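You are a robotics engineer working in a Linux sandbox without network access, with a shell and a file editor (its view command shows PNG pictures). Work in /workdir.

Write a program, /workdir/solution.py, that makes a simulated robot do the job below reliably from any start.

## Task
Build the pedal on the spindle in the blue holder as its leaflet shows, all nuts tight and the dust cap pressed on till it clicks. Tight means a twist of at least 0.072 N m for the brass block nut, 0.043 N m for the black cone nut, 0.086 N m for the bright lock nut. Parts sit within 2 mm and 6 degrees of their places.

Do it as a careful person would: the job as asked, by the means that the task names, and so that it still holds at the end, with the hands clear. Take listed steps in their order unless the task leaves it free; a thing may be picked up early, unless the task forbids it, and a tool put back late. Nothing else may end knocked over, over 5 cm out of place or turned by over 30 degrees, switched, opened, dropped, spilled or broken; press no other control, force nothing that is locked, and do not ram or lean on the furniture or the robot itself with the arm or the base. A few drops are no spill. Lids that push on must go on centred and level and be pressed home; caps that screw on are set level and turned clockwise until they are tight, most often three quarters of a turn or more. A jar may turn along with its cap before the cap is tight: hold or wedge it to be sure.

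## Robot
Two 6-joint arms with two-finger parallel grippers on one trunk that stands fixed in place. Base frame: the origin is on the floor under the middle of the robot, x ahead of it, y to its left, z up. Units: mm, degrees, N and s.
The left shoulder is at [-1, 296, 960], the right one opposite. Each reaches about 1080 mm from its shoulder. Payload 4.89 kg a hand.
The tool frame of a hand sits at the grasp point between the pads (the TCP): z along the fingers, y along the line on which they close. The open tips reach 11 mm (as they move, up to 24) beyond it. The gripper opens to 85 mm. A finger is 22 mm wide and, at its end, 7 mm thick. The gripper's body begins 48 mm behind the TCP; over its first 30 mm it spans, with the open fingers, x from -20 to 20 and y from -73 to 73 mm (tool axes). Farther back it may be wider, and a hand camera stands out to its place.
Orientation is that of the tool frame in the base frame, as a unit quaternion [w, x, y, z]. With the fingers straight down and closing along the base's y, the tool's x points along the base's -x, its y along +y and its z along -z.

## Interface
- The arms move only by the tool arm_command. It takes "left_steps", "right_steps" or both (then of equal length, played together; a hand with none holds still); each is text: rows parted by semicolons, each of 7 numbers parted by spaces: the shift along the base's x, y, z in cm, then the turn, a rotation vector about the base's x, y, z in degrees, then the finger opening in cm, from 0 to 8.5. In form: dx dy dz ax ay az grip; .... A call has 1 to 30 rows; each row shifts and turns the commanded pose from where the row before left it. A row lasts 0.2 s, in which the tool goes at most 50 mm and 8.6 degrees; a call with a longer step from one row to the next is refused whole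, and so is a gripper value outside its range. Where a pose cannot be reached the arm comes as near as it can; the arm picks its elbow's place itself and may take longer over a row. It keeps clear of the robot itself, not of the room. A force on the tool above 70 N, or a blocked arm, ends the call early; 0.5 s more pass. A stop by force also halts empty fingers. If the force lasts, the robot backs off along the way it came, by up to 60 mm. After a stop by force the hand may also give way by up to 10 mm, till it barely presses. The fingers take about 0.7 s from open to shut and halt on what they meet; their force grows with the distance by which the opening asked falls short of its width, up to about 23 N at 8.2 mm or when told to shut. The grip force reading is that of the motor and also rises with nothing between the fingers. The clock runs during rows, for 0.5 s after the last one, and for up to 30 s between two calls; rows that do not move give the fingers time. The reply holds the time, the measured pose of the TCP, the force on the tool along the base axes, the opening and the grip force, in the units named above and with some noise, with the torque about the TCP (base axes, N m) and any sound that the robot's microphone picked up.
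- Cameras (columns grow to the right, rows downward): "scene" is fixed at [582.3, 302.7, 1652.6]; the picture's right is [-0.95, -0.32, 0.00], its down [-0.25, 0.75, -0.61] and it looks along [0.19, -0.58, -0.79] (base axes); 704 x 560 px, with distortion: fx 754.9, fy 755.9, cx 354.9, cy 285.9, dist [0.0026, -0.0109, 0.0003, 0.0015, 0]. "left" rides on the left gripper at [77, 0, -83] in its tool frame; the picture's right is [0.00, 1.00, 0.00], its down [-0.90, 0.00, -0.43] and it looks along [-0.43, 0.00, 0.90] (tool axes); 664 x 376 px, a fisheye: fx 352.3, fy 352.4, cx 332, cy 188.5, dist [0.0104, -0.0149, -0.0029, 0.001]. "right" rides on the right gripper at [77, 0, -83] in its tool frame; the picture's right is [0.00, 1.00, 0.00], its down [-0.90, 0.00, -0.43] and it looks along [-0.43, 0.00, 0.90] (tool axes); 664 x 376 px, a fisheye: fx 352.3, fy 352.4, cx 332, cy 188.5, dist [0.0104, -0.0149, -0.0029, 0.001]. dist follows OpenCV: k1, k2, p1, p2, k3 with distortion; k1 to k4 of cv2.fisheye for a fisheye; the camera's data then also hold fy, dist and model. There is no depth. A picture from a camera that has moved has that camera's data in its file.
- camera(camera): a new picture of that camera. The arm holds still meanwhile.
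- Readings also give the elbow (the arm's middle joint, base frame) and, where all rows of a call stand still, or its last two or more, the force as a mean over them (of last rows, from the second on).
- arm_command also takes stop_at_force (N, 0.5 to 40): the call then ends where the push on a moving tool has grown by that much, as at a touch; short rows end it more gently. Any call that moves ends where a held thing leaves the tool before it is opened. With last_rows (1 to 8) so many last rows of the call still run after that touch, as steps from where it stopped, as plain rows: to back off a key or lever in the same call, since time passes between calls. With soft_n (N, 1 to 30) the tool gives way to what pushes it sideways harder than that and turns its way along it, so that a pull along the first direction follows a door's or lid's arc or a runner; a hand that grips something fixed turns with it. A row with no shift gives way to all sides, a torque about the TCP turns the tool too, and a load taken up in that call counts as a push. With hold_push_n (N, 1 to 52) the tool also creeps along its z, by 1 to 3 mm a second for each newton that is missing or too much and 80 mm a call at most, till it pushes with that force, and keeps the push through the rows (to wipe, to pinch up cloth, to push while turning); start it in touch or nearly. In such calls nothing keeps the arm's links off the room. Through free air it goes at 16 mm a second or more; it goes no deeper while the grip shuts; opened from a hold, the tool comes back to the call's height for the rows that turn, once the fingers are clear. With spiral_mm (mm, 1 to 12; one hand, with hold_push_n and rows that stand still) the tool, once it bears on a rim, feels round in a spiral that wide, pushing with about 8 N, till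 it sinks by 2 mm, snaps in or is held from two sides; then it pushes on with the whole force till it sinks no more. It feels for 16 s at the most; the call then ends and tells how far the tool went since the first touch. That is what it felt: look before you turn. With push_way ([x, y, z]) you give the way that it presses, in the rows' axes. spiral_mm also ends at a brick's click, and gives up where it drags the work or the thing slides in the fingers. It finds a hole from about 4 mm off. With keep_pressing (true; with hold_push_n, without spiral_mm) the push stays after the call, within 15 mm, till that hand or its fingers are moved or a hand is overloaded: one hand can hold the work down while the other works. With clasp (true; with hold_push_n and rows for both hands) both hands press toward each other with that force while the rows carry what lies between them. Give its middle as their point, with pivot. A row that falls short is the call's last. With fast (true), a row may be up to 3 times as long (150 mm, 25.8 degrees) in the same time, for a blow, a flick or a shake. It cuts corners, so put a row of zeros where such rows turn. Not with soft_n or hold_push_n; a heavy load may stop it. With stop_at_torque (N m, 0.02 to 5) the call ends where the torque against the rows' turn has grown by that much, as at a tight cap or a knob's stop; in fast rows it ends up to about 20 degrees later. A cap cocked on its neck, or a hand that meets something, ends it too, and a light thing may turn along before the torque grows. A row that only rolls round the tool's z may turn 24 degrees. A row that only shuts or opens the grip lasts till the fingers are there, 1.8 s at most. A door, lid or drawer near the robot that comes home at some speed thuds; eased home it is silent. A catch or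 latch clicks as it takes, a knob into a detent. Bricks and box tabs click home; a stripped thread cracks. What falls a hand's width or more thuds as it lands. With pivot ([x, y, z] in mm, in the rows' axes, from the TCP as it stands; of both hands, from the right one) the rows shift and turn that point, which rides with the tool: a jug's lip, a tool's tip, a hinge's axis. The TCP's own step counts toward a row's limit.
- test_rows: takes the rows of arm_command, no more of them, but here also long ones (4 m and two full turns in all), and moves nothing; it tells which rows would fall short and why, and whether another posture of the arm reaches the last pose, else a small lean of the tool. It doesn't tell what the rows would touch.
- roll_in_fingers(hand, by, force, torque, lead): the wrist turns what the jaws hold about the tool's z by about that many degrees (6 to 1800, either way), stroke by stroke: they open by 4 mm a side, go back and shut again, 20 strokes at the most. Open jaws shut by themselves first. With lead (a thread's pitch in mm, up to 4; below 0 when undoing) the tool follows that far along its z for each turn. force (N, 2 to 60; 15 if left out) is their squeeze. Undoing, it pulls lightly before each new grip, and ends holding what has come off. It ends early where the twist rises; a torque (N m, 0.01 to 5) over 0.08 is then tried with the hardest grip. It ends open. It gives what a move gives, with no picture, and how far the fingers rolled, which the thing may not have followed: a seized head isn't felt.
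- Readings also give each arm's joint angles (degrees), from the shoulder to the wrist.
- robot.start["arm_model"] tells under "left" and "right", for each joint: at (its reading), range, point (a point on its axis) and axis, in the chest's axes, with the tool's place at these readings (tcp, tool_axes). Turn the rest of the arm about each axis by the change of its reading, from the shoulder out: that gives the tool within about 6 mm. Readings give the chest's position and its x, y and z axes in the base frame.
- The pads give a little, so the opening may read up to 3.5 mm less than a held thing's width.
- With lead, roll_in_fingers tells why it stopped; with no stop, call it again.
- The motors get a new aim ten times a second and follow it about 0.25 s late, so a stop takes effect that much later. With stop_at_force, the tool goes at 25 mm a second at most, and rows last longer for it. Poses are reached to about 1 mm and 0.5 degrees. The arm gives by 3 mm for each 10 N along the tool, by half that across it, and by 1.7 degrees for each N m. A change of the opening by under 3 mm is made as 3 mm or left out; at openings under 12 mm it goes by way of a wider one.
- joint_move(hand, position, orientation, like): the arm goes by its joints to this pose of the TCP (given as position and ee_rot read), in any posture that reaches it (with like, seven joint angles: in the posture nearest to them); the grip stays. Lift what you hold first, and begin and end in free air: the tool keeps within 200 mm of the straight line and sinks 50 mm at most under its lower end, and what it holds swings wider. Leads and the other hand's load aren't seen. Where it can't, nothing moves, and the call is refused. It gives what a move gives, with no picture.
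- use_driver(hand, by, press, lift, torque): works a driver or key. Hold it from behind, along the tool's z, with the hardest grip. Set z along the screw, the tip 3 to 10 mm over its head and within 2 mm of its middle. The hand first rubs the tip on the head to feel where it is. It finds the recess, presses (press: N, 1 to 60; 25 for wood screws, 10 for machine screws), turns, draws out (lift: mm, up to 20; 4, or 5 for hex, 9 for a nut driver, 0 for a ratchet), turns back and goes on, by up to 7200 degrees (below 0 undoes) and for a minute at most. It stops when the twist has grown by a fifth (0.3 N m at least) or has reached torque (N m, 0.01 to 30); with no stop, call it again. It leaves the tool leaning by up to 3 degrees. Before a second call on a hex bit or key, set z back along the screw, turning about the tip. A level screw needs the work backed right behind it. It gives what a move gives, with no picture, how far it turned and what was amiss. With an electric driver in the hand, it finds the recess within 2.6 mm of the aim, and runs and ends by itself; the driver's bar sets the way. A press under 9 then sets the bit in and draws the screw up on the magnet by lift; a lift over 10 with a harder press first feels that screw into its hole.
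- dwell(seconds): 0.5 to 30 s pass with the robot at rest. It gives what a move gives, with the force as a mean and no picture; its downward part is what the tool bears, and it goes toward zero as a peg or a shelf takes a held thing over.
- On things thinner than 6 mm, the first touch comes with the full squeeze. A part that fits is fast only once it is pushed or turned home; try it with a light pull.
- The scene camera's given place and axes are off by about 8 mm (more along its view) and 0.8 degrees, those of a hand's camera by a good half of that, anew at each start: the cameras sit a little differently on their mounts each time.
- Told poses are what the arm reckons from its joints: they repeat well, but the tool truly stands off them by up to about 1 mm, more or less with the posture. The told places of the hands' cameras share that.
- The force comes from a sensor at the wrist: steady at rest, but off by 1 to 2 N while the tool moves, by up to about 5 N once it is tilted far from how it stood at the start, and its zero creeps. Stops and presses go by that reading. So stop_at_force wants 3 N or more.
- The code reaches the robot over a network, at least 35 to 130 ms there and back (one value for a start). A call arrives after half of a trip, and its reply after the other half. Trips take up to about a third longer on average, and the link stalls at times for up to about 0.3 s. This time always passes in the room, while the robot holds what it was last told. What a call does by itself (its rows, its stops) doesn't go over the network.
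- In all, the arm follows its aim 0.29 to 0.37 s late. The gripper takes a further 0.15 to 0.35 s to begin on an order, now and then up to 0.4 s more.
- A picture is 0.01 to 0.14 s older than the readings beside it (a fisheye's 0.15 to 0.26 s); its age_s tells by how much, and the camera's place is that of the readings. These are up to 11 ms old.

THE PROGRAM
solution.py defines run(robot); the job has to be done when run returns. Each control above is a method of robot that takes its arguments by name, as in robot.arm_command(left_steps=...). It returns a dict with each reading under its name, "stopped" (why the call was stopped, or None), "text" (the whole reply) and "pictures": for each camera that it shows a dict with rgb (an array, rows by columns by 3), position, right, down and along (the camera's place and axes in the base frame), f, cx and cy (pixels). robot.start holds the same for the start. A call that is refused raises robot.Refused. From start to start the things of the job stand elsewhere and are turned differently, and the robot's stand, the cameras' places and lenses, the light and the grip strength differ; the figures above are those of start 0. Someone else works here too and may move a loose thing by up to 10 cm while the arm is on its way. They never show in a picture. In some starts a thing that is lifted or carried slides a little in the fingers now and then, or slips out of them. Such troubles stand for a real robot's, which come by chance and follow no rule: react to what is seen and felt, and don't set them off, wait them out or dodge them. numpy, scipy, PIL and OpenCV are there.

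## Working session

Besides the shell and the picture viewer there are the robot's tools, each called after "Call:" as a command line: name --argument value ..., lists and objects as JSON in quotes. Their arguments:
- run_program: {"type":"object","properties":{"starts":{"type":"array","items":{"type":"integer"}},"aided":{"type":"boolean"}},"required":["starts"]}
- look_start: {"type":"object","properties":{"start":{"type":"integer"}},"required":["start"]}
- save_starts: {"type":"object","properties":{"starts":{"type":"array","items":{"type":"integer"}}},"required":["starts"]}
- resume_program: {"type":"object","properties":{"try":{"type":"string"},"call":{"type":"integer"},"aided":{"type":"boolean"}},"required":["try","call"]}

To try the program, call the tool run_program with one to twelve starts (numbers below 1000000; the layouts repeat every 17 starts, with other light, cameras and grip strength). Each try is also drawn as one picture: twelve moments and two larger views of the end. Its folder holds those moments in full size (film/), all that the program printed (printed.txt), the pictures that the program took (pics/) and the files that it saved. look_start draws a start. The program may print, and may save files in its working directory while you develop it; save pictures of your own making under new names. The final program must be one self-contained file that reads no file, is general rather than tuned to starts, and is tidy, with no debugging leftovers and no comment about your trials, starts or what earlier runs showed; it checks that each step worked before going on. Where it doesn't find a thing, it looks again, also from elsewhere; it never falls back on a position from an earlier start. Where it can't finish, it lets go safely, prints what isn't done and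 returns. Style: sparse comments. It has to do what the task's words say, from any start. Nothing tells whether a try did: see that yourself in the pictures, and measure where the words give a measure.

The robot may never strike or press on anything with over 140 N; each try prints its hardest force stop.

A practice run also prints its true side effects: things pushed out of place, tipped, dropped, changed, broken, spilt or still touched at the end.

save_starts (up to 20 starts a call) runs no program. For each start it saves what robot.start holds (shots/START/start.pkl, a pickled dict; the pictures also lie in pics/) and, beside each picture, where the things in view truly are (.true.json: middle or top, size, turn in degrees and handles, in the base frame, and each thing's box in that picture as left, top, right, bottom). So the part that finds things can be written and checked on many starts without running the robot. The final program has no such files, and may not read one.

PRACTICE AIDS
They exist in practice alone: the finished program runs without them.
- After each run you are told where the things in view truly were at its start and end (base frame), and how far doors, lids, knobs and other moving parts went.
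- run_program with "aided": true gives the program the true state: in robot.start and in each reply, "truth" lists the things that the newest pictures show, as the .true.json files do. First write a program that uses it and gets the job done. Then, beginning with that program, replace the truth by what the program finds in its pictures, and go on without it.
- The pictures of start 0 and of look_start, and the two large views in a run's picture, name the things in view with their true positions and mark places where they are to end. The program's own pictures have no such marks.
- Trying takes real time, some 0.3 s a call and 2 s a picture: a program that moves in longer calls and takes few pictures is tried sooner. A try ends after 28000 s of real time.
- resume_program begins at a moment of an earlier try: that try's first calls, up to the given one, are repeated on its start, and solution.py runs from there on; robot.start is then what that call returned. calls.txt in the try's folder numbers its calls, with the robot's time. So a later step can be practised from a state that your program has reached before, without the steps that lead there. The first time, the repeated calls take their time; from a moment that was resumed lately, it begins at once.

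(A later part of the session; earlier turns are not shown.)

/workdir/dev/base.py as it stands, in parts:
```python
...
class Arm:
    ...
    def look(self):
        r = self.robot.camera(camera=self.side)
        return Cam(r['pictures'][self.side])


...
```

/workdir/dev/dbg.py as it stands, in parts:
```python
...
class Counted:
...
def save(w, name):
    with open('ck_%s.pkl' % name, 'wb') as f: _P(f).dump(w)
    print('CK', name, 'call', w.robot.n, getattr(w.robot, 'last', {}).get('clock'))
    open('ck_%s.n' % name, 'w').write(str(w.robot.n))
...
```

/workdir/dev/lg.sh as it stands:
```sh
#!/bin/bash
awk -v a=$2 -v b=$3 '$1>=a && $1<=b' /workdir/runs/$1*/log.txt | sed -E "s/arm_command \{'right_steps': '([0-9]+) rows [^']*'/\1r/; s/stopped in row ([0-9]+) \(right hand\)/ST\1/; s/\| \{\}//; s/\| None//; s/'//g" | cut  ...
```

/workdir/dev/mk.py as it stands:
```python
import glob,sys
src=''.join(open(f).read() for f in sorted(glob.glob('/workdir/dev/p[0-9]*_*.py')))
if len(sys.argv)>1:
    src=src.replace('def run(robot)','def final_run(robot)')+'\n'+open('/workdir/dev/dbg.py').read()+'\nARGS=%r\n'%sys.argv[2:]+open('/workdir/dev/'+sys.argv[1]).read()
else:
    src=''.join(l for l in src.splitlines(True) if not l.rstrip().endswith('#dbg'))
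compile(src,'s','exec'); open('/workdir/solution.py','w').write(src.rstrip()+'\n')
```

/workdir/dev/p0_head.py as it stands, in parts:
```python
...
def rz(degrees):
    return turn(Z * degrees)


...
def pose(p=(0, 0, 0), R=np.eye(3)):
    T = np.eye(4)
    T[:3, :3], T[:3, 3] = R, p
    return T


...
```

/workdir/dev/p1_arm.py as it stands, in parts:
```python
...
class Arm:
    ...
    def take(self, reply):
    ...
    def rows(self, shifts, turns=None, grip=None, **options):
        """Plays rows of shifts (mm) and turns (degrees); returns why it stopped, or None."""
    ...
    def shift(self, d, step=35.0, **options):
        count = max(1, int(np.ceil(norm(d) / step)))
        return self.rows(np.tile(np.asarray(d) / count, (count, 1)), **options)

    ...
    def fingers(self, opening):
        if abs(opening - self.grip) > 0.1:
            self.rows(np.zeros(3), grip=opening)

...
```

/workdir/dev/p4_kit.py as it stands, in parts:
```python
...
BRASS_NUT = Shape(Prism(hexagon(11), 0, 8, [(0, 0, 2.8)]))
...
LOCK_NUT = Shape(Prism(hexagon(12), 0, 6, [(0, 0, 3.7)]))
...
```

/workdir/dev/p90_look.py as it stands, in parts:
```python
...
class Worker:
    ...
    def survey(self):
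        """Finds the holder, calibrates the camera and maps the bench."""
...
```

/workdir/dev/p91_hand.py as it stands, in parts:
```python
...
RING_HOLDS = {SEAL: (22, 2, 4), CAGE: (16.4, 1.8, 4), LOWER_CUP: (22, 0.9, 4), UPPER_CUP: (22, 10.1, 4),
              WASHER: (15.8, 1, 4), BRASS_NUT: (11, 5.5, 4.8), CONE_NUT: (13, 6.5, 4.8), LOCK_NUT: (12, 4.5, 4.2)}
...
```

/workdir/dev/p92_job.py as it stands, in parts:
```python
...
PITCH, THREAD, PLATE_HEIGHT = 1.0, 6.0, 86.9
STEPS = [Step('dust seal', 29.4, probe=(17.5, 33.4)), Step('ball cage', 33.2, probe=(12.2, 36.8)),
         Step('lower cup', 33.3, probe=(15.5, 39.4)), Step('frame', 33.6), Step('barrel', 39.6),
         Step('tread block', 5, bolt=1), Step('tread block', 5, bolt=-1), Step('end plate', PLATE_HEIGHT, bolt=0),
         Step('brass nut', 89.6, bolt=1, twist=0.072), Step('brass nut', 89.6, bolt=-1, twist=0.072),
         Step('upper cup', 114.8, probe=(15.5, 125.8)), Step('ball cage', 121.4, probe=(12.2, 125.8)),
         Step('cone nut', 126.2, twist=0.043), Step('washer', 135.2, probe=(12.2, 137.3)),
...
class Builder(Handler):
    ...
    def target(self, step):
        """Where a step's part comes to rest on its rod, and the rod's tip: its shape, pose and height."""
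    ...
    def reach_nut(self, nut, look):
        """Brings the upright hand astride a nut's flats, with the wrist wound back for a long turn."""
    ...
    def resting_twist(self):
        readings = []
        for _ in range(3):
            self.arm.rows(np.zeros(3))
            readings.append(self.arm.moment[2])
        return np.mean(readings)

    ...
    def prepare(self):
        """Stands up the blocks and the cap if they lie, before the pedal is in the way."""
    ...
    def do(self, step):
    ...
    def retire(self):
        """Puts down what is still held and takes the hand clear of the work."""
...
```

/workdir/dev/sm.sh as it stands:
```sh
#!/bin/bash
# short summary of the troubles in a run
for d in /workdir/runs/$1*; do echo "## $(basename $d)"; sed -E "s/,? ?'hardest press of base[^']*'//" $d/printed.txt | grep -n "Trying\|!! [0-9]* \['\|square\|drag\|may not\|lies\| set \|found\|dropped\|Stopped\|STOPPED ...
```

```bash
cd /workdir/dev; cat > x7.py <<'E'
NAMES='seal cage cup frame barrel block1 block2 plate nut1 nut2 cup2 cage2 cone washer lock cap'.split()
class Probe(Builder):
    rolled=()
    def tr(w,label):
        w.look(); w.arm.rows(np.zeros(3))
        print('TRUTH',label,[(t['name'].split()[1],t['yaw'],t['foot_top_z'][0]) for t in w.robot.last.get('truth',[]) if ('nut' in t['name'] or 'plate' in t['name'] or 'washer' in t['name']) and t['centre'][2]>800])
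    def tighten(w,nut,step):
        w.nut,w.floor=nut,w.target(step)[0][2,3]-THREAD; w.tr('placed')
        ok=Builder.tighten(w,nut,step); w.tr('tight')
        flats=RING_HOLDS[nut.shape][0]
        for k in range(3 if ok else 0):
            w.reach_nut(nut,True); zero=w.resting_twist(); w.arm.fingers(flats-9); b=w.arm.joints[-1]
            _,cam=Builder.wrench(w,zero,1); nut.T=pose(nut.T[:3,3],rz(-(w.arm.joints[-1]-b)*(not cam)*.5)@nut.T[:3,:3]); w.arm.fingers(flats+7); w.arm.shift(36*Z,step=12); w.tr('extra')
        return ok
    def wrench(w,zero,goal):
        nut,arm=w.nut,w.arm; flats=RING_HOLDS[nut.shape][0]
        w.tr('before wrench')
        if nut.shape is not BRASS_NUT and nut not in w.rolled and nut.T[2,3]-w.floor<1.2:
            w.rolled+=(nut,)
            for tq in (0.086,0.1,0.13) if nut.shape is LOCK_NUT else (0.05,):
                out=w.robot.roll_in_fingers(hand='right',by=120,force=23,torque=tq,lead=1); arm.take(out); arm.grip=arm.width
                print('ROLL',tq,[l for l in out['text'].splitlines() if not l.startswith(('left','right','chest','clock'))]); w.tr('rolled')
            arm.fingers(flats+12); arm.fingers(flats+7); arm.shift(20*Z,step=6); w.tr('rolled')
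            for t in w.robot.last['truth']:
                if nut.name in t['name']: nut.T=pose(nut.T[:3,3],rz(t['yaw']+90))
            w.reach_nut(nut,True); zero=w.resting_twist(); arm.fingers(flats-9)
            return 0.056,True
        return Builder.wrench(w,zero,goal)
def run(robot):
    robot=Counted(robot,limit=1900); n='survey'
    try:
        w=Probe(robot); w.survey(); w.prepare()
        for n,step in list(zip(NAMES,STEPS))[:-1]:
            print('==',n); w.do(step); print('CK',n,robot.n)
            if n in ('washer','plate'):
                keep,w.first_pictures=w.first_pictures,[]; save(w,n); w.first_pictures=keep
        msg='DONE'
    except (Failed,Hopeless,robot.Refused) as e:
        msg='STOPPED at %s: %r'%(n,e)
    w.retire()
    print('.'*2500+'\n'+msg)
E
python mk.py x7.py
```

```text
(no output)
```

Call:
run_program --starts '[47,50,49,48]' --aided true

```text
start 47: the program ran to its end; ended at 2667 s after 1724 calls; force stops 0; side effects: none; picture: runs/045_start47/film.png
truly, at the start (base frame, mm): dust seal middle [517.0, -509.0, 759.0], turned -92.0 degrees; ball cage middle [519.0, -444.0, 759.0], turned -92.0 degrees; ball cage middle [646.0, -383.0, 759.0], turned -92.0 degrees; pedal cup middle [580.0, -511.0, 762.0], turned -92.0 degrees; pedal cup middle [582.0, -446.0, 758.0], turned -92.0 degrees; pedal cage frame middle [837.0, -91.0, 753.0], turned -102.0 degrees; chrome barrel middle [627.0, -153.0, 792.0], turned -85.0 degrees; tread block middle [460.0, -10.0, 781.0], turned -80.0 degrees; tread block middle [488.0, -146.0, 752.0], turned 74.0 degrees; outer end plate middle [688.0, -50.0, 759.0], turned -85.0 degrees; spindle washer middle [642.0, -513.0, 758.0], turned -92.0 degrees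; brass block nut middle [561.0, -32.0, 761.0], turned -85.0 degrees; brass block nut middle [567.0, -91.0, 761.0], turned -85.0 degrees; black cone nut middle [644.0, -448.0, 761.0], turned -92.0 degrees; bright lock nut middle [707.0, -505.0, 760.0], turned -92.0 degrees; black dust cap middle [759.0, -276.0, 752.0], turned 125.0 degrees
truly, at the end (base frame, mm): dust seal middle [625.0, -265.0, 772.0], turned -72.0 degrees; ball cage middle [625.0, -265.0, 776.0], turned -87.0 degrees; ball cage middle [626.0, -266.0, 863.0], turned -22.0 degrees; pedal cup middle [625.0, -265.0, 779.0], turned -60.0 degrees; pedal cup middle [626.0, -265.0, 860.0], turned -88.0 degrees; pedal cage frame middle [626.0, -266.0, 824.0], turned 89.0 degrees; chrome barrel middle [625.0, -265.0, 820.0], turned -87.0 degrees; tread block middle [626.0, -240.0, 820.0], turned -91.0 degrees; tread block middle [625.0, -291.0, 820.0], turned -90.0 degrees; outer end plate middle [626.0, -266.0, 862.0], turned 89.0 degrees; spindle washer middle [625.0, -265.0, 876.0], turned -102.0 degrees; brass block nut middle [625.0, -292.0, 868.0], turned -153.0 degrees; brass block nut middle [626.0, -240.0, 868.0], turned -174.0 degrees; black cone nut middle [625.0, -265.0, 871.0], turned -90.0 degrees; bright lock nut middle [625.0, -265.0, 880.0], turned -88.0 degrees; black dust cap middle [759.0, -276.0, 752.0], turned 125.0 degrees
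................................................................................................................................................................................................................................................................................................................................................................................................................................................................................................................................................................................................................................................................................................................................................................................................................................................................................................................................................................................................................................................................................................................................................................................................................................................................................................................................................................................................................................................................................................................................................................................................................................................................................................................................................................................................................................................................................................................................................................................................................................................................................................................................................................................................................................................................................................................................................................................................................................................................................................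..............................................................................................
DONE

start 50: the program ran to its end; ended at 1908 s after 1247 calls; force stops 0; side effects: none; picture: runs/045_start50/film.png
truly, at the start (base frame, mm): dust seal middle [536.0, -561.0, 759.0], turned -110.0 degrees; ball cage middle [558.0, -500.0, 759.0], turned -110.0 degrees; ball cage middle [698.0, -482.0, 759.0], turned -110.0 degrees; pedal cup middle [595.0, -583.0, 762.0], turned -110.0 degrees; pedal cup middle [617.0, -522.0, 758.0], turned -110.0 degrees; pedal cage frame middle [873.0, -274.0, 751.0], turned 172.0 degrees; chrome barrel middle [695.0, -252.0, 792.0], turned -90.0 degrees; tread block middle [585.0, -267.0, 781.0], turned -8.0 degrees; tread block middle [855.0, -397.0, 781.0], turned -131.0 degrees; outer end plate middle [765.0, -155.0, 759.0], turned -90.0 degrees; spindle washer middle [653.0, -604.0, 758.0], turned -110.0 degrees; brass block nut middle [640.0, -125.0, 761.0], turned -90.0 degrees; brass block nut middle [640.0, -185.0, 761.0], turned -90.0 degrees; black cone nut middle [675.0, -543.0, 761.0], turned -110.0 degrees; bright lock nut middle [717.0, -617.0, 760.0], turned -110.0 degrees; black dust cap middle [828.0, -327.0, 752.0], turned 80.0 degrees
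truly, at the end (base frame, mm): dust seal middle [725.0, -365.0, 772.0], turned -103.0 degrees; ball cage middle [725.0, -365.0, 776.0], turned -112.0 degrees; ball cage middle [725.0, -365.0, 863.0], turned -159.0 degrees; pedal cup middle [725.0, -365.0, 779.0], turned -103.0 degrees; pedal cup middle [725.0, -365.0, 860.0], turned -94.0 degrees; pedal cage frame middle [725.0, -365.0, 824.0], turned -88.0 degrees; chrome barrel middle [725.0, -365.0, 820.0], turned -87.0 degrees; tread block middle [724.0, -340.0, 820.0], turned 91.0 degrees; tread block middle [726.0, -391.0, 820.0], turned -91.0 degrees; outer end plate middle [725.0, -366.0, 862.0], turned -88.0 degrees; spindle washer middle [726.0, -364.0, 876.0], turned -122.0 degrees; brass block nut middle [724.0, -339.0, 868.0], turned -105.0 degrees; brass block nut middle [726.0, -391.0, 868.0], turned -106.0 degrees; black cone nut middle [725.0, -365.0, 871.0], turned -90.0 degrees; bright lock nut middle [725.0, -365.0, 880.0], turned -101.0 degrees; black dust cap middle [828.0, -327.0, 752.0], turned 80.0 degrees
.................................................................................................................................................................................................................................................................................................................................................................................................................................................................................................................................................................................................................................................................................................................................................................................................................................................................................................................................................................................................................................................................................................................................................................................................................................................................................................................................................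.............................................................................................................................................................................................................................................................................................................................................................................................................................................................................................................................................................................................................................................................................................................................................................................................................................................................................................................................................................................................................................................................................................................................................................................................................................................
DONE

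start 49: the program ran to its end; ended at 1941 s after 1272 calls; force stops 0; side effects: none; picture: runs/045_start49/film.png
truly, at the start (base frame, mm): dust seal middle [676.0, -518.0, 759.0], turned -96.0 degrees; ball cage middle [683.0, -453.0, 759.0], turned -96.0 degrees; ball cage middle [814.0, -401.0, 759.0], turned -96.0 degrees; pedal cup middle [739.0, -524.0, 762.0], turned -96.0 degrees; pedal cup middle [746.0, -459.0, 758.0], turned -96.0 degrees; pedal cage frame middle [772.0, -292.0, 790.0], turned -69.0 degrees; chrome barrel middle [793.0, -151.0, 792.0], turned -88.0 degrees; tread block middle [1012.0, -106.0, 779.0], turned -176.0 degrees; tread block middle [663.0, -157.0, 781.0], turned 178.0 degrees; outer end plate middle [860.0, -52.0, 759.0], turned -88.0 degrees; spindle washer middle [801.0, -530.0, 758.0], turned -96.0 degrees; brass block nut middle [734.0, -26.0, 761.0], turned -88.0 degrees; brass block nut middle [736.0, -86.0, 761.0], turned -88.0 degrees; black cone nut middle [807.0, -466.0, 761.0], turned -96.0 degrees; bright lock nut middle [866.0, -527.0, 760.0], turned -96.0 degrees; black dust cap middle [884.0, -202.0, 753.0], turned -4.0 degrees
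truly, at the end (base frame, mm): dust seal middle [825.0, -264.0, 772.0], turned -88.0 degrees; pedal cup middle [825.0, -265.0, 779.0], turned -98.0 degrees; pedal cup middle [826.0, -265.0, 860.0], turned -87.0 degrees; pedal cage frame middle [825.0, -265.0, 824.0], turned -88.0 degrees; chrome barrel middle [825.0, -265.0, 820.0], turned -87.0 degrees; tread block middle [827.0, -291.0, 820.0], turned -88.0 degrees; tread block middle [824.0, -239.0, 820.0], turned 91.0 degrees; outer end plate middle [826.0, -265.0, 862.0], turned 92.0 degrees; spindle washer middle [825.0, -265.0, 876.0], turned -107.0 degrees; brass block nut middle [826.0, -291.0, 868.0], turned 82.0 degrees; brass block nut middle [824.0, -239.0, 868.0], turned -109.0 degrees; black cone nut middle [825.0, -265.0, 871.0], turned -90.0 degrees; bright lock nut middle [825.0, -265.0, 880.0], turned -111.0 degrees; black dust cap middle [595.0, -353.0, 752.0], turned -75.0 degrees; bearing board middle [777.0, -463.0, 750.0], turned -96.0 degrees; block board middle [835.0, -87.0, 754.0], turned -88.0 degrees
..................................................................................................................................................................................................................................................................................................................................................................................................................................................................................................................................................................................................................................................................................................................................................................................................................................................................................................................................................................................................................................................................................................................................................................................................................................................................................................................................................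............................................................................................................................................................................................................................................................................................................................................................................................................................................................................................................................................................................................................................................................................................................................................................................................................................................................................................................................................................................................................................................................................................................................................................................................................................................
DONE

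start 48: the program ran to its end; ended at 2002 s after 1280 calls; force stops 0; side effects: none; picture: runs/045_start48/film.png
truly, at the start (base frame, mm): dust seal middle [566.0, -582.0, 759.0], turned -102.0 degrees; ball cage middle [580.0, -518.0, 759.0], turned -102.0 degrees; ball cage middle [716.0, -480.0, 759.0], turned -102.0 degrees; pedal cup middle [628.0, -595.0, 762.0], turned -102.0 degrees; pedal cup middle [642.0, -531.0, 758.0], turned -102.0 degrees; pedal cage frame middle [550.0, -380.0, 751.0], turned -109.0 degrees; chrome barrel middle [540.0, -299.0, 792.0], turned -69.0 degrees; tread block middle [774.0, -337.0, 781.0], turned 45.0 degrees; tread block middle [359.0, -217.0, 751.0], turned -88.0 degrees; outer end plate middle [570.0, -183.0, 759.0], turned -69.0 degrees; spindle washer middle [689.0, -607.0, 758.0], turned -102.0 degrees; brass block nut middle [443.0, -200.0, 761.0], turned -69.0 degrees; brass block nut middle [464.0, -256.0, 761.0], turned -69.0 degrees; black cone nut middle [702.0, -544.0, 761.0], turned -102.0 degrees; bright lock nut middle [754.0, -611.0, 760.0], turned -102.0 degrees; black dust cap middle [763.0, -386.0, 752.0], turned 74.0 degrees
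truly, at the end (base frame, mm): dust seal middle [675.0, -365.0, 772.0], turned -89.0 degrees; ball cage middle [675.0, -365.0, 776.0], turned -105.0 degrees; pedal cup middle [675.0, -365.0, 779.0], turned -96.0 degrees; pedal cup middle [675.0, -365.0, 860.0], turned -104.0 degrees; pedal cage frame middle [675.0, -365.0, 824.0], turned 88.0 degrees; chrome barrel middle [675.0, -366.0, 820.0], turned -67.0 degrees; tread block middle [674.0, -391.0, 820.0], turned 89.0 degrees; tread block middle [676.0, -339.0, 820.0], turned 91.0 degrees; outer end plate middle [675.0, -365.0, 862.0], turned -91.0 degrees; spindle washer middle [675.0, -365.0, 876.0], turned -137.0 degrees; brass block nut middle [676.0, -339.0, 868.0], turned 104.0 degrees; brass block nut middle [675.0, -391.0, 868.0], turned -122.0 degrees; black cone nut middle [675.0, -365.0, 871.0], turned -91.0 degrees; bright lock nut middle [675.0, -365.0, 880.0], turned -126.0 degrees; black dust cap middle [763.0, -386.0, 752.0], turned 74.0 degrees; block board middle [559.0, -225.0, 754.0], turned -69.0 degrees
....................................................................................................................................................................................................................................................................................................................................................................................................................................................................................................................................................................................................................................................................................................................................................................................................................................................................................................................................................................................................................................................................................................................................................................................................................................................................................................................................................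..........................................................................................................................................................................................................................................................................................................................................................................................................................................................................................................................................................................................................................................................................................................................................................................................................................................................................................................................................................................................................................................................................................................................................................................................................................................
DONE
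```

```bash
cd /workdir; for s in 47 50; do echo "## $s"; awk '/^== cone/{f=1} f' runs/045_start$s/printed.txt | grep "^==\|twist\|TRUTH\|ROLL" | grep -v '!!' | sed -E "s/\('(end|block)'[^)]*\),? ?//g" | cut -c1-260; done | head -90
```

```text
## 47
== cone
TRUTH placed [('cone', -90.0, 872.0)]
TRUTH before wrench [('cone', -88.0, 866.0)]
ROLL 0.05 ['fingers rolled: 1.0', 'strokes: 2', 'stopped: the twist at the wrist rose to the torque asked for']
TRUTH rolled [('cone', -90.0, 866.0)]
TRUTH rolled [('cone', -90.0, 866.0)]
TRUTH before wrench [('cone', -90.0, 866.0)]
  twist [0.17 0.16] 0.043 13.3 14.1
TRUTH tight [('cone', -90.0, 866.0)]
  twist [0.17 0.15 0.15 0.12] 0.037 13.7 14.8
TRUTH extra [('cone', -90.0, 866.0)]
  twist [0.19 0.18 0.16 0.14] 0.043 13.7 14.8
TRUTH extra [('cone', -90.0, 866.0)]
  twist [0.21 0.2  0.17 0.15] 0.03 13.7 14.8
TRUTH extra [('cone', -90.0, 866.0)]
== washer
== lock
TRUTH placed [('washer', -89.0, 875.0), ('cone', -90.0, 866.0), ('lock', -91.0, 883.0)]
TRUTH before wrench [('washer', -89.0, 875.0), ('cone', -90.0, 866.0), ('lock', -36.0, 877.0)]
ROLL 0.086 ['fingers rolled: 1.0', 'strokes: 2', 'stopped: the twist at the wrist rose to the torque asked for']
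TRUTH rolled [('washer', -89.0, 875.0), ('cone', -90.0, 866.0), ('lock', -41.0, 877.0)]
ROLL 0.1 ['fingers rolled: 0.0', 'strokes: 2', 'stopped: the twist at the wrist rose to the torque asked for']
TRUTH rolled [('washer', -88.0, 875.0), ('cone', -90.0, 866.0), ('lock', -48.0, 877.0)]
ROLL 0.13 ['fingers rolled: 1.0', 'strokes: 2', 'stopped: the twist at the wrist rose to the torque asked for']
TRUTH rolled [('washer', -87.0, 875.0), ('cone', -89.0, 866.0), ('lock', -58.0, 877.0)]
TRUTH rolled [('washer', -87.0, 875.0), ('cone', -89.0, 866.0), ('lock', -58.0, 877.0)]
TRUTH before wrench [('washer', -88.0, 875.0), ('cone', -89.0, 866.0), ('lock', -59.0, 877.0)]
  twist [0.12 0.14 0.14 0.14 0.16 0.16 0.15] 0.033 11.8 12.6
TRUTH before wrench [('washer', -94.0, 875.0), ('cone', -90.0, 866.0), ('lock', -79.0, 877.0)]
  twist [0.09 0.16 0.12] 0.03 11.8 12.9
TRUTH before wrench [('washer', -96.0, 875.0), ('cone', -90.0, 866.0), ('lock', -81.0, 877.0)]
  twist [0.13 0.13] 0.027 11.8 12.9
TRUTH tight [('washer', -97.0, 875.0), ('cone', -90.0, 866.0), ('lock', -83.0, 877.0)]
  twist [0.16 0.15 0.14] 0.023 11.8 12.9
TRUTH extra [('washer', -99.0, 875.0), ('cone', -90.0, 866.0), ('lock', -85.0, 877.0)]
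  twist [0.11 0.15 0.14] 0.017 11.8 12.9
TRUTH extra [('washer', -101.0, 875.0), ('cone', -90.0, 866.0), ('lock', -86.0, 877.0)]
  twist [0.11 0.13 0.14] 0.027 11.8 12.9
TRUTH extra [('washer', -102.0, 875.0), ('cone', -90.0, 866.0), ('lock', -88.0, 877.0)]
## 50
== cone
TRUTH placed [('cone', -90.0, 872.0)]
TRUTH before wrench [('cone', -54.0, 866.0)]
ROLL 0.05 ['fingers rolled: 18.0', 'strokes: 2', 'stopped: the twist at the wrist rose to the torque asked for']
TRUTH rolled [('cone', -79.0, 866.0)]
TRUTH rolled [('cone', -79.0, 866.0)]
TRUTH before wrench [('cone', -79.0, 866.0)]
  twist [0.06 0.08 0.07 0.14] 0.027 12.7 13.3
TRUTH tight [('cone', -89.0, 866.0)]
  twist [0.11 0.19 0.16 0.15 0.14 0.13] 0.047 13.3 14.8
TRUTH extra [('cone', -89.0, 866.0)]
  twist [0.16 0.25 0.23 0.2  0.21 0.18] 0.043 13.3 14.8
TRUTH extra [('cone', -89.0, 866.0)]
  twist [0.04 0.18 0.26 0.22 0.2  0.18 0.17] 0.047 13.3 14.8
TRUTH extra [('cone', -89.0, 866.0)]
== washer
== lock
TRUTH placed [('washer', -104.0, 875.0), ('cone', -89.0, 866.0), ('lock', -90.0, 883.0)]
TRUTH before wrench [('washer', -105.0, 875.0), ('cone', -90.0, 866.0), ('lock', -44.0, 877.0)]
ROLL 0.086 ['fingers rolled: 0.0', 'strokes: 2', 'stopped: the twist at the wrist rose to the torque asked for']
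TRUTH rolled [('washer', -105.0, 875.0), ('cone', -89.0, 866.0), ('lock', -55.0, 877.0)]
ROLL 0.1 ['fingers rolled: 1.0', 'strokes: 2', 'stopped: the twist at the wrist rose to the torque asked for']
TRUTH rolled [('washer', -103.0, 875.0), ('cone', -88.0, 866.0), ('lock', -59.0, 877.0)]
ROLL 0.13 ['fingers rolled: 0.0', 'strokes: 2', 'stopped: the twist at the wrist rose to the torque asked for']
TRUTH rolled [('washer', -103.0, 875.0), ('cone', -88.0, 866.0), ('lock', -67.0, 877.0)]
TRUTH rolled [('washer', -103.0, 875.0), ('cone', -88.0, 866.0), ('lock', -67.0, 877.0)]
TRUTH before wrench [('washer', -102.0, 875.0), ('cone', -88.0, 866.0), ('lock', -66.0, 877.0)]
  twist [0.09 0.11 0.18 0.15 0.19 0.19] 0.04 12.0 12.5
TRUTH tight [('washer', -108.0, 875.0), ('cone', -90.0, 866.0), ('lock', -80.0, 877.0)]
  twist [0.12 0.18 0.18 0.18 0.18 0.16] 0.043 12.0 13.3
TRUTH extra [('washer', -113.0, 875.0), ('cone', -90.0, 866.0), ('lock', -88.0, 877.0)]
  twist [0.1  0.18 0.19 0.19 0.17 0.16] 0.05 12.0 13.3
TRUTH extra [('washer', -118.0, 875.0), ('cone', -90.0, 866.0), ('lock', -97.0, 877.0)]
  twist [0.19 0.19 0.15 0.19 0.16] 0.053 12.0 13.3
TRUTH extra [('washer', -122.0, 875.0), ('cone', -90.0, 866.0), ('lock', -101.0, 877.0)]
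```

```bash
cd /workdir; dev/sm.sh 045 130 22 | grep -v "square\|found\|roll"
```

```text
## 045_start47
11:  set True [ 0.02 -0.1   0.58] tilt 0.0 0.0
47:  set True [-0.31 -0.19  0.53] tilt 97.0 97.0
54:  set True [-0.07 -0.89 -2.  ] tilt 96.0 97.0
61:  set False [-1.66 -0.8  27.32] tilt 14.0 13.0
73:Trying again: the frame did not go down its rod
79:Trying again: the frame did not go down its rod
81:  set True [0.06 0.42 4.26] tilt 0.0 0.0
107:  !! 584 ['stopped in row 5 (right hand): the held thing left the tool; the commanded pose is now the measured one']
108:Trying again: the tread block has left the fingers
298:Trying again: the lock nut did not go down its rod
## 045_start48
11:  set True [-0.01 -0.54  0.68] tilt 1.0 0.0
47:  set True [ 0.68 -0.17  0.58] tilt 2.0 0.0
## 045_start49
11:  set True [-0.09 -0.36  0.69] tilt 1.0 0.0
19:  set True [-0.45  0.08 -1.72] tilt 14.0 0.0
## 045_start50
39:  set True [ 0.21  0.09 -0.2 ] tilt 96.0 96.0
46:  set True [-0.43  0.41 -0.13] tilt 0.0 0.0
```

```bash
cd /workdir; for s in 47 50 49; do echo "## $s"; awk '/^== nut1/{f=1} /^== cup2/{f=0} f' runs/045_start$s/printed.txt | grep "^==\|twist\|TRUTH" | grep -v '!!' | sed -E "s/, 8[0-9]+\.0\)/)/g; s/\.0//g; s/'//g" | cut -c1-120; done | head -100;  for s in 48 49; do echo "## $s"; awk '/^== lock/{f=1} f' runs/045_start$s/printed.txt | grep "twist \[\|TRUTH\|crack" | sed -E "s/\('(end|block|washer|cone)'[^)]*\),? ?//g" | cut -c1-100; done; grep -l crack runs/045*/printed.txt
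```

```text
## 47
== nut1
TRUTH placed [(end, 91), (block, 32)]
TRUTH before wrench [(end, 88), (block, -156)]
  twist [0.11 0.23] 013 10.7 11.5
TRUTH tight [(end, 87), (block, -158)]
  twist [0.19 0.18 0.17 0.16 0.14] 023 11.1 12.6
TRUTH extra [(end, 87), (block, -158)]
  twist [0.17 0.15 0.15 0.13] 02 11.1 12.6
TRUTH extra [(end, 87), (block, -158)]
  twist [0.11 0.16 0.14 0.13 0.11] 027 11.1 12.6
TRUTH extra [(end, 87), (block, -158)]
== nut2
TRUTH placed [(end, 87), (block, -158), (block, -153)]
TRUTH before wrench [(end, 88), (block, -157), (block, -161)]
  twist [06 0.11 05 0.1  0.17 0.16] 03 11.1 11.8
TRUTH tight [(end, 87), (block, -158), (block, -171)]
  twist [0.17 0.16 0.15 0.14] 033 11.1 12.6
TRUTH extra [(end, 87), (block, -158), (block, -173)]
  twist [09 0.15 0.14 0.13 0.1 ] 037 11.1 12.6
TRUTH extra [(end, 87), (block, -158), (block, -173)]
  twist [0.14 0.15 0.14 0.13 0.13 0.13] 04 11.1 12.6
TRUTH extra [(end, 87), (block, -158), (block, -177)]
## 50
== nut1
TRUTH placed [(end, -90), (block, -91)]
TRUTH before wrench [(end, -90), (block, -100)]
  twist [07 0.16 0.19] 0 11.2 11.2
TRUTH tight [(end, -93), (block, -108)]
  twist [0.13 0.16 0.15 0.14 0.15] 013 11.2 12.5
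TRUTH extra [(end, -93), (block, -109)]
  twist [0.18 0.15 0.17 0.16 0.16] 007 11.2 12.5
TRUTH extra [(end, -93), (block, -110)]
  twist [0.16 0.14 0.14 0.13] 017 11.2 12.5
TRUTH extra [(end, -93), (block, -111)]
== nut2
TRUTH placed [(end, -93), (block, -111), (block, -93)]
TRUTH before wrench [(end, -92), (block, -109), (block, -101)]
  twist [0.11 0.14 0.17] 01 11.2 11.2
TRUTH tight [(end, -94), (block, -111), (block, -106)]
  twist [0.16 0.2  0.19 0.19 0.18] 027 10.9 12
TRUTH extra [(end, -94), (block, -111), (block, -111)]
  twist [0.15 0.18 0.18 0.14 0.13] 02 11.2 12.5
TRUTH extra [(end, -94), (block, -111), (block, -112)]
  twist [0.19 0.16 0.16 0.15] 023 11.2 12.5
TRUTH extra [(end, -94), (block, -111), (block, -112)]
## 49
== nut1
TRUTH placed [(end, 90), (block, -90)]
TRUTH before wrench [(end, 90), (block, -8)]
  twist [ 0.   -01  0.    0.  ] 01 11.1 11.1
TRUTH before wrench [(end, 90), (block, 79)]
  twist [0.11 0.15 0.19] -007 10.8 11.6
TRUTH tight [(end, 87), (block, 76)]
  twist [0.23 0.22 0.21 0.17] 0 11.1 12.4
TRUTH extra [(end, 87), (block, 76)]
  twist [0.21 0.18 0.18 0.17] -007 11.1 12.4
TRUTH extra [(end, 87), (block, 76)]
  twist [0.15 0.17 0.16 0.15 0.15] -003 11.1 12.4
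TRUTH extra [(end, 87), (block, 76)]
== nut2
TRUTH placed [(end, 87), (block, 76), (block, -94)]
TRUTH before wrench [(end, 88), (block, 78), (block, -110)]
  twist [07 0.17 0.19] 0 11.1 11.6
TRUTH tight [(end, 86), (block, 76), (block, -112)]
  twist [0.15 0.21 0.21 0.19 0.19 0.18] 0 11.1 12.4
TRUTH extra [(end, 86), (block, 76), (block, -115)]
  twist [0.12 0.19 0.16 0.16 0.16] 01 11.1 12.4
TRUTH extra [(end, 86), (block, 76), (block, -116)]
  twist [0.19 0.18 0.18 0.17 0.14] 0 11.1 12.4
TRUTH extra [(end, 86), (block, 76), (block, -116)]
## 48
TRUTH placed [('lock', -90.0, 883.0)]
TRUTH before wrench [('lock', -33.0, 877.0)]
TRUTH rolled [('lock', -43.0, 877.0)]
TRUTH rolled [('lock', -48.0, 877.0)]
TRUTH rolled [('lock', -57.0, 877.0)]
TRUTH rolled [('lock', -57.0, 877.0)]
TRUTH before wrench [('lock', -57.0, 877.0)]
  twist [0.15 0.14 0.15 0.16 0.16 0.18 0.17] 0.01 12.0 12.5
TRUTH before wrench [('lock', -76.0, 877.0)]
  twist [0.12 0.16 0.17 0.18 0.18] 0.017 12.0 12.7
TRUTH tight [('lock', -84.0, 877.0)]
  twist [0.19 0.19 0.19 0.22 0.22 0.23 0.26] 0.01 12.0 12.5
TRUTH extra [('lock', -104.0, 877.0)]
  twist [0.2  0.23 0.26 0.26 0.27 0.28 0.29] 0.01 12.0 12.7
TRUTH extra [('lock', -121.0, 877.0)]
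  twist [0.18 0.28 0.25 0.25 0.24] 0.01 12.0 13.2
TRUTH extra [('lock', -126.0, 877.0)]
## 49
TRUTH placed [('lock', -90.0, 883.0)]
TRUTH before wrench [('lock', -37.0, 877.0)]
TRUTH rolled [('lock', -45.0, 877.0)]
TRUTH rolled [('lock', -54.0, 877.0)]
TRUTH rolled [('lock', -66.0, 877.0)]
TRUTH rolled [('lock', -66.0, 877.0)]
TRUTH before wrench [('lock', -65.0, 877.0)]
  twist [0.09 0.15 0.15 0.15 0.18 0.18 0.19] 0.033 11.9 12.4
TRUTH tight [('lock', -83.0, 877.0)]
  twist [0.1  0.19 0.2  0.2  0.2  0.18 0.17] 0.023 11.9 13.2
TRUTH extra [('lock', -92.0, 877.0)]
  twist [0.15 0.2  0.23 0.19 0.19 0.18] 0.03 11.9 13.2
TRUTH extra [('lock', -100.0, 877.0)]
  twist [0.12 0.11 0.13 0.22 0.16 0.21 0.22] 0.027 11.9 13.2
TRUTH extra [('lock', -111.0, 877.0)]
```

```bash
cd /workdir; awk '/^== frame/{f=1} /^== barrel/{f=0} f' runs/045_start47/printed.txt | cut -c1-170; echo; awk '/^== frame/{f=1} /^== barrel/{f=0} f' runs/045_start50/printed.txt | cut -c1-170 | head -18; echo; awk '/^== frame/{f=1} /^== barrel/{f=0} f' runs/043_start47/printed.txt | cut -c1-170 | head -12; sed -n 100,118p runs/045_start47/printed.txt | cut -c1-170; sed -n 288,306p runs/045_start47/printed.txt | cut -c1-170
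```

```text
== frame
  inspect frame [835.92 -89.78 752.62] [-0.23 -0.03  0.12] tilt 103.1 [0.46] 0.46
  choose frame 144 None
  choose frame 2048 (17.9, 57.6, 'pitch', -103, 'on pad', array([ 4.6,  0. , -7.9]), 167, 67.6, array([0., 0., 1.]))
  pre frame [-0.06 -0.62  0.  ] 0.55
  width 57.4 57.6 [ 0.42 -1.07  0.57] [ 0.04 -0.44 -0.17]
  inhand [-0.58  0.47  0.  ] [0.1 0. ] 0.53 [-0.66  0.45  0.3 ] [0.3 0. ] 0.52
  set True [-0.31 -0.19  0.53] tilt 97.0 97.0
  inspect frame [ 438.59 -129.37  747.38] [-0.53 -0.25 -1.84] tilt 97.8 [0.46] 0.46
  choose frame 68 None
  choose frame 1270 (5.6, 57.6, 'pitch', 76, 'on pad', array([-4.6, -0. , -3.7]), 90, 67.6, array([0., 0., 1.]))
  pre frame [-0.52 -0.56  0.  ] 0.51
  width 57.4 57.6 [ 0.4  -0.9   0.44] [0.18 1.05 0.  ]
  inhand [-0.28  0.36  0.  ] [-0.7 -0. ] 0.47 [-0.23  0.35  1.08] [-1. -0.] 0.47
  set True [-0.07 -0.89 -2.  ] tilt 96.0 97.0
  inspect frame [ 439.35 -129.02  748.02] [ 0.22  0.09 -1.21] tilt 96.7 [0.48] 0.48
  choose frame 72 None
  choose frame 1352 (5.4, 57.6, 'pitch', 75, 'on pad', array([-4.6, -0. , -4.2]), 90, 67.6, array([0., 0., 1.]))
  pre frame [-0.31 -0.46  0.  ] 0.53
  width 57.7 57.6 [-0.21 -0.41  0.09] [ 0.04  1.35 -0.42]
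  inhand [-2.08  0.3  -0.01] [-1.2  0. ] 0.44 [-1.82  0.3  -0.42] [-0.2  0. ] 0.47
  set False [-1.66 -0.8  27.32] tilt 14.0 13.0
  inspect frame [ 444.95 -130.71  790.15] [ 5.83 -1.59  0.1 ] tilt 0.0 [0.1] 0.1
  missing frame [([495.0, -128.0, 753.0], 0.57), ([495.0, -128.0, 753.0], 0.56), ([477.0, -113.0, 787.0], 0.22), ([505.0, -134.0, 781.0], 0.18)]
  inspect frame [ 495.1  -127.88  752.39] [ 0.05  0.11 -0.55] tilt 91.7 [0.52] 0.52
  choose frame 196 (10.1, 57.6, 'pitch', -57, 'on pad', array([ 4. , -0. , -8.3]), -178, 67.6, array([0., 0., 1.]))
  pre frame [-0.61 -0.48  0.  ] 0.53
  width 57.4 57.6 [-0.3  -0.31  0.09] [-0.2   0.22 -0.04]
  inhand [-0.62 -1.15 -0.01] [0.7 0. ] 0.26 [-3.35  0.47  4.55] [1.5 0. ] 0.43
  rod 28 [-0.15  0.15] 0.68
  lower 42.3 end 33.6 [ 0.13 -0.54] [-1.4 -0.9  0. ]
   found 1 [0.8 0. ] -2.9
  lower 37.8 end 33.6 [ 0.93 -0.44] [-1.2 -1.3 -1.6]
Trying again: the frame did not go down its rod
  inhand [-0.14  0.01 -0.  ] [ 0.2 -0. ] 0.42 [-0.02  0.02  0.6 ] [ 0.1 -0. ] 0.41
  rod 28 [ 0.07 -0.01] 0.86
  lower 41.9 end 33.6 [-0.54 -0.06] [-1.  -1.1  1. ]
   found 1 [0.8 0. ] -3.7
  lower 37.6 end 33.6 [ 0.26 -0.06] [ 0.1 -1.4 -0.3]
Trying again: the frame did not go down its rod
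  inhand [ 0.1  -0.05 -0.  ] [-0.2 -0. ] 0.55 [ 0.14 -0.04  0.55] [-0.2 -0. ] 0.55
  set True [0.06 0.42 4.26] tilt 0.0 0.0
  inspect frame [ 438.82 -128.48  790.15] [-0.3   0.64 -0.  ] tilt 0.0 [0.46] 0.45
  choose frame 56 (1.7, 57.6, 'pitch', 0, 'on pad', array([ 0. ,  0. , 11.2]), 0, 67.6, array([0., 0., 1.]))
  pre frame [ 0.29 -0.06  0.  ] 0.45
  width 57.4 57.6 [ 0.59 -0.06 -0.03] [ 0.02 -0.39 -0.47]
  inhand [-1.34  0.56 -0.  ] [-0.5  0. ] 0.48 [-1.42  0.55  0.23] [-0.4  0. ] 0.48
  rod 28 [0.03 0.1 ] 0.77
  lower 37.4 end 33.6 [ 0.65 -0.17] [0.6 0.1 0.4]
   found 0 [0. 0.] -2.9
  lower 34.5 end 33.6 [ 0.15 -0.77] [ 0.2 -0.1 -1. ]
  seat frame [ 1.16 -0.84 -1.11] 0.6 0.42
CK frame 537

== frame
  inspect frame [ 873.01 -273.53  751.67] [0.31 0.09 0.24] tilt 98.5 [0.57] 0.57
  choose frame 90 None
  choose frame 1714 (6.6, 57.6, 'pitch', -88, 'on pad', array([-15.2,   0. ,  -3.1]), 82, 67.6, array([0., 0., 1.]))
  pre frame [0.1  0.26 0.  ] 0.6
  width 57.7 57.6 [ 0.42 -0.16  0.39] [0.45 0.09 0.76]
  inhand [-0.9  0.1 -0. ] [ 5.7 -0. ] 0.48 [-0.94  0.18 -1.45] [ 4. -0.] 0.58
  set True [ 0.21  0.09 -0.2 ] tilt 96.0 96.0
  inspect frame [495.09 -94.13 748.22] [ 0.21  0.05 -1.25] tilt 97.4 [0.56] 0.56
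  choose frame 78 None
  choose frame 1400 (4.2, 57.6, 'pitch', 62, 'on pad', array([4.1, 0. , 2.5]), 90, 67.6, array([0., 0., 1.]))
  pre frame [-0.45 -0.22  0.  ] 0.5
  width 57.7 57.6 [ 0.11 -0.43 -0.35] [-2.91  2.44  2.45]
  inhand [-1.21  0.42  0.  ] [-0.9 -0. ] 0.54 [-1.15  0.42 -0.03] [-1. -0.] 0.54
  set True [-0.43  0.41 -0.13] tilt 0.0 0.0
  inspect frame [494.04 -93.4  790.25] [-0.84  0.77 -0.  ] tilt 0.0 [0.56] 0.57
  choose frame 56 (1.0, 57.6, 'pitch', 0, 'on pad', array([ 0. ,  0. , 11.2]), 90, 67.6, array([0., 0., 1.]))
  pre frame [0.03 0.24 0.  ] 0.56

== frame
  inspect frame [835.95 -89.89 752.85] [-0.2  -0.06 -0.37] tilt 103.0 [0.48] 0.48
  choose frame 138 None
  choose frame 2028 (11.0, 57.6, 'pitch', -81, 'on pad', array([25.4,  0. , -6.5]), 167, 67.6, array([0., 0., 1.]))
  pre frame [-0.17 -0.02  0.  ] 0.55
  width 57.4 57.6 [0.14 0.15 0.66] [-0.8  -0.14  1.18]
  inhand [-0.62 -0.04 -0.  ] [-0.2 -0. ] 0.39 [0.63 0.39 1.62] [0.7 0. ] 0.47
  set True [ 0.54 -0.21  1.09] tilt 15.0 15.0
  inspect frame [ 396.4  -354.3   789.68] [ 1.84 -0.29 -0.34] tilt 13.2 [0.44] 0.44
  choose frame 793 (3.5, 57.6, 'pitch', -13, 'on pad', array([-2.3, -0. ,  1. ]), -1, 67.6, array([0., 0., 1.]))
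  pre frame [-0.1   0.34  0.  ] 0.57
  width 57.4 57.6 [-0.66 -0.24  0.21] [0.3  0.03 0.28]
  seat barrel [-0.59  1.38 -0.69] 0.0 0.53
CK barrel 567
== block1
  inspect tread block [458.64  -9.08 781.2 ] [-0.11 -0.11  0.34] tilt 0.0 [0.51] 0.5
  choose tread block 84 (0.2, 24.6, 'pitch', 0, 'on pad', array([0. , 0. , 5.2]), 100, 34.6, array([0., 0., 1.]))
  pre tread block [-0.13 -0.26  0.  ] 0.63
  width 24.1 24.6 [-0.22  0.04 -0.43] [ 0.95 -0.61 -0.48]
  !! 584 ['stopped in row 5 (right hand): the held thing left the tool; the commanded pose is now the measured one']
Trying again: the tread block has left the fingers
  missing tread block [([458.0, -9.0, 781.0], 0.55), ([248.0, -96.0, 775.0], 0.25), ([261.0, -45.0, 783.0], 0.14), ([265.0, -183.0, 781.0], 0.1)]
  inspect tread block [457.4   -9.65 781.2 ] [-0.28 -0.26  0.47] tilt 0.0 [0.51] 0.51
  choose tread block 84 (0.1, 24.6, 'pitch', 0, 'on pad', array([0. , 0. , 5.2]), 100, 34.6, array([0., 0., 1.]))
  pre tread block [ 0.29 -0.23  0.  ] 0.61
  width 24.1 24.6 [-0.4   0.18  0.27] [0.65 0.23 0.65]
  inhand [-0.01  0.46 -0.  ] [-0.6  0. ] 0.43 [ 2.89  0.15 -4.03] [ 1. -0.] 0.55
  rod 28 [ 0.08 -0.96] 0.56
  lower 131.4 end 38.6 [0.24 0.52] [-0.4  0.2  0.7]
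   found 20 [0.53 2.34] -3.6
  lower 36.8 end 38.6 [0.01 0.18] [0.4 0.9 1. ]
CK washer 1439
CK washer call 1439 2258.4
== lock
  choose lock nut 96 (-0.5, 12, 'pitch', -35, 'on pad', array([-6.3,  0. , -3.3]), 88, 22, array([0., 0., 1.]))
  pre lock nut [-0.67 -1.02  0.  ] 0.53
  width 11.8 12 [0.13 0.01 0.36] [ 0.77  2.11 -0.92]
  inhand [-0.87  0.13  0.  ] [0. 0.] 0.3 [-0.77  0.08  0.  ] [-5.1 -0. ] 0.31
  rod 28 [-0.3  -0.26] 0.62
  rim 0.1
  lower 145.8 end 143.1 [ 0.15 -0.39] [ 0.7  2.2 -0.3]
Trying again: the lock nut did not go down its rod
  inhand [0.06 0.43 0.  ] [0. 0.] 0.25 [3.38 0.2  0.  ] [-2.9 -0. ] 0.48
  rod 28 [-0.33 -0.28] 0.74
  rim -0.1
  lower 143.2 end 143.1 [ 0.37 -0.24] [ 0.4  2.  -0.2]
TRUTH placed [('end', 89.0, 861.0), ('washer', -89.0, 875.0), ('block', -153.0, 864.0), ('block', -174.0, 864.0), ('cone', -90.0, 866.0), ('lock', -91.0, 883.0)]
   nut [-0.07 -0.12 -0.52] -0.5 0.58
  stroke 0 z 141.7 dz -0.9 314 False 11.8 [0.2 0.8 2.6] 0.03
   nut [ 0.03  0.03 -0.38] -0.1 0.56
```

```bash
cd /workdir; grep -n "CK cup\|CK frame" runs/045_start47/printed.txt; dev/lg.sh 045_start47 268 300 | cut -c1-250; grep -h "fell short\|could not\|not reach\|as near" runs/04[35]*/log.txt | cut -c1-50 | head
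```

```text
39:CK cup 200
92:CK frame 537
227:CK cup2 1185
269 476.6 1r} -> p [453.9, -137.6, 814.8] w 67.7 F [0.97, 0.94, -1.11] M [-0.17, 0.12, -0.06]  
270 481.4 20r} -> p [440.3, -127.7, 808.9] w 67.7 F [1.1, 1.4, -0.9] M [-0.25, 0.15, -0.07]  
271 482.4 1r} -> p [440.2, -127.8, 808.9] w 67.7 F [0.97, 1.54, -0.94] M [-0.28, 0.14, -0.06]  
273 484.9 8r, stop_at_force: 6} -> p [439.5, -127.6, 773.0] w 67.7 F [0.5, 1.0, -1.4] M [-0.24, 0.05, -0.04]  
274 486.9 6r, stop_at_force: 6} -> p [438.9, -128.3, 765.9] w 67.7 F [0.5, 0.7, -0.7] M [-0.16, 0.05, -0.05]  
275 488.1 2r, stop_at_force: 6} -> p [439.0, -128.6, 763.7] w 67.7 F [0.8, 1.2, -1.3] M [-0.24, 0.09, -0.06]  
276 489.7 1r} -> p [438.9, -128.5, 763.8] w 57.7 F [0.46, 1.32, -0.82] M [-0.26, 0.03, -0.03]  
277 490.8 2r} -> p [438.9, -128.5, 763.8] w 57.7 F [0.04, 1.35, -0.42] M [-0.24, -0.01, 0.0]  
278 492.4 4r, stop_at_force: 20} -> p [438.8, -128.5, 774.0] w 57.7 F [0.1, 1.4, -1.5] M [-0.25, 0.0, -0.04]  
279 494.2 5r} -> p [438.8, -128.6, 823.8] w 57.7 F [0.1, 1.3, -2.2] M [-0.28, 0.01, -0.04]  
280 498.8 18r} -> p [424.5, -128.2, 820.1] w 57.7 F [0.7, 0.9, -0.8] M [-0.08, 0.05, -0.12]  
281 499.8 1r} -> p [424.5, -128.3, 820.1] w 57.7 F [0.72, 0.88, -0.82] M [-0.06, 0.03, -0.1]  
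283 501.1 4r, stop_at_force: 3} -> p [424.5, -128.3, 820.1] w 57.7 F [0.8, 1.0, -0.7] M [-0.09, 0.06, -0.14]  
284 507.9 30r, stop_at_force: 3} -> p [424.6, -128.3, 820.1] w 57.7 F [0.7, 0.8, -1.0] M [-0.08, 0.02, -0.1]  
285 508.8 1r, stop_at_force: 3} -> p [424.5, -128.3, 820.1] w 57.7 F [0.9, 1.2, -0.9] M [-0.11, 0.05, -0.16]  
286 510.2 1r} -> p [424.5, -128.2, 820.1] w 64.8 F [0.73, 0.84, -0.47] M [-0.08, 0.01, -0.1]  
287 511.8 4r} -> p [390.7, -128.3, 841.0] w 64.8 F [0.5, 0.7, -1.0] M [-0.05, -0.08, -0.1]  
288 512.9 1r} -> p [390.7, -128.3, 841.0] w 59.6 F [0.57, 0.66, -1.06] M [-0.06, -0.05, -0.09]  
289 516.5 14r} -> p [454.1, -120.3, 856.3] w 59.6 F [0.1, 0.1, 0.2] M [-0.03, 0.02, 0.02]  
290 517.5 1r} -> p [454.1, -120.3, 856.5] w 59.6 F [0.1, 0.03, 0.17] M [-0.02, 0.01, 0.02]  
292 522.3 19r} -> p [448.9, -144.1, 856.0] w 59.6 F [0.1, 1.4, -0.9] M [-0.25, 0.0, -0.04]  
293 523.3 1r} -> p [448.8, -144.2, 856.1] w 59.6 F [0.18, 1.41, -0.66] M [-0.21, 0.02, -0.03]  
295 530.1 29r} -> p [438.5, -111.4, 856.3] w 59.6 F [-0.5, -0.5, 0.3] M [0.07, -0.09, 0.0]  
296 531.1 1r} -> p [438.3, -111.5, 856.3] w 59.6 F [-0.51, -0.55, 0.03] M [0.05, -0.04, 0.03]  
298 533.3 1r} -> p [438.3, -111.5, 856.3] w 85.1 F [-0.51, -0.54, 0.06] M [0.08, -0.1, 0.0]  
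299 537.5 17r} -> p [449.7, -250.0, 1120.2] w 85.1 F [0.6, 0.9, -0.9] M [-0.13, 0.05, -0.03]  
300 538.5 1r} -> p [449.8, -249.8, 1120.0] w 85.1 F [0.73, 0.93, -0.58] M [-0.14, 0.14, -0.02]  
```

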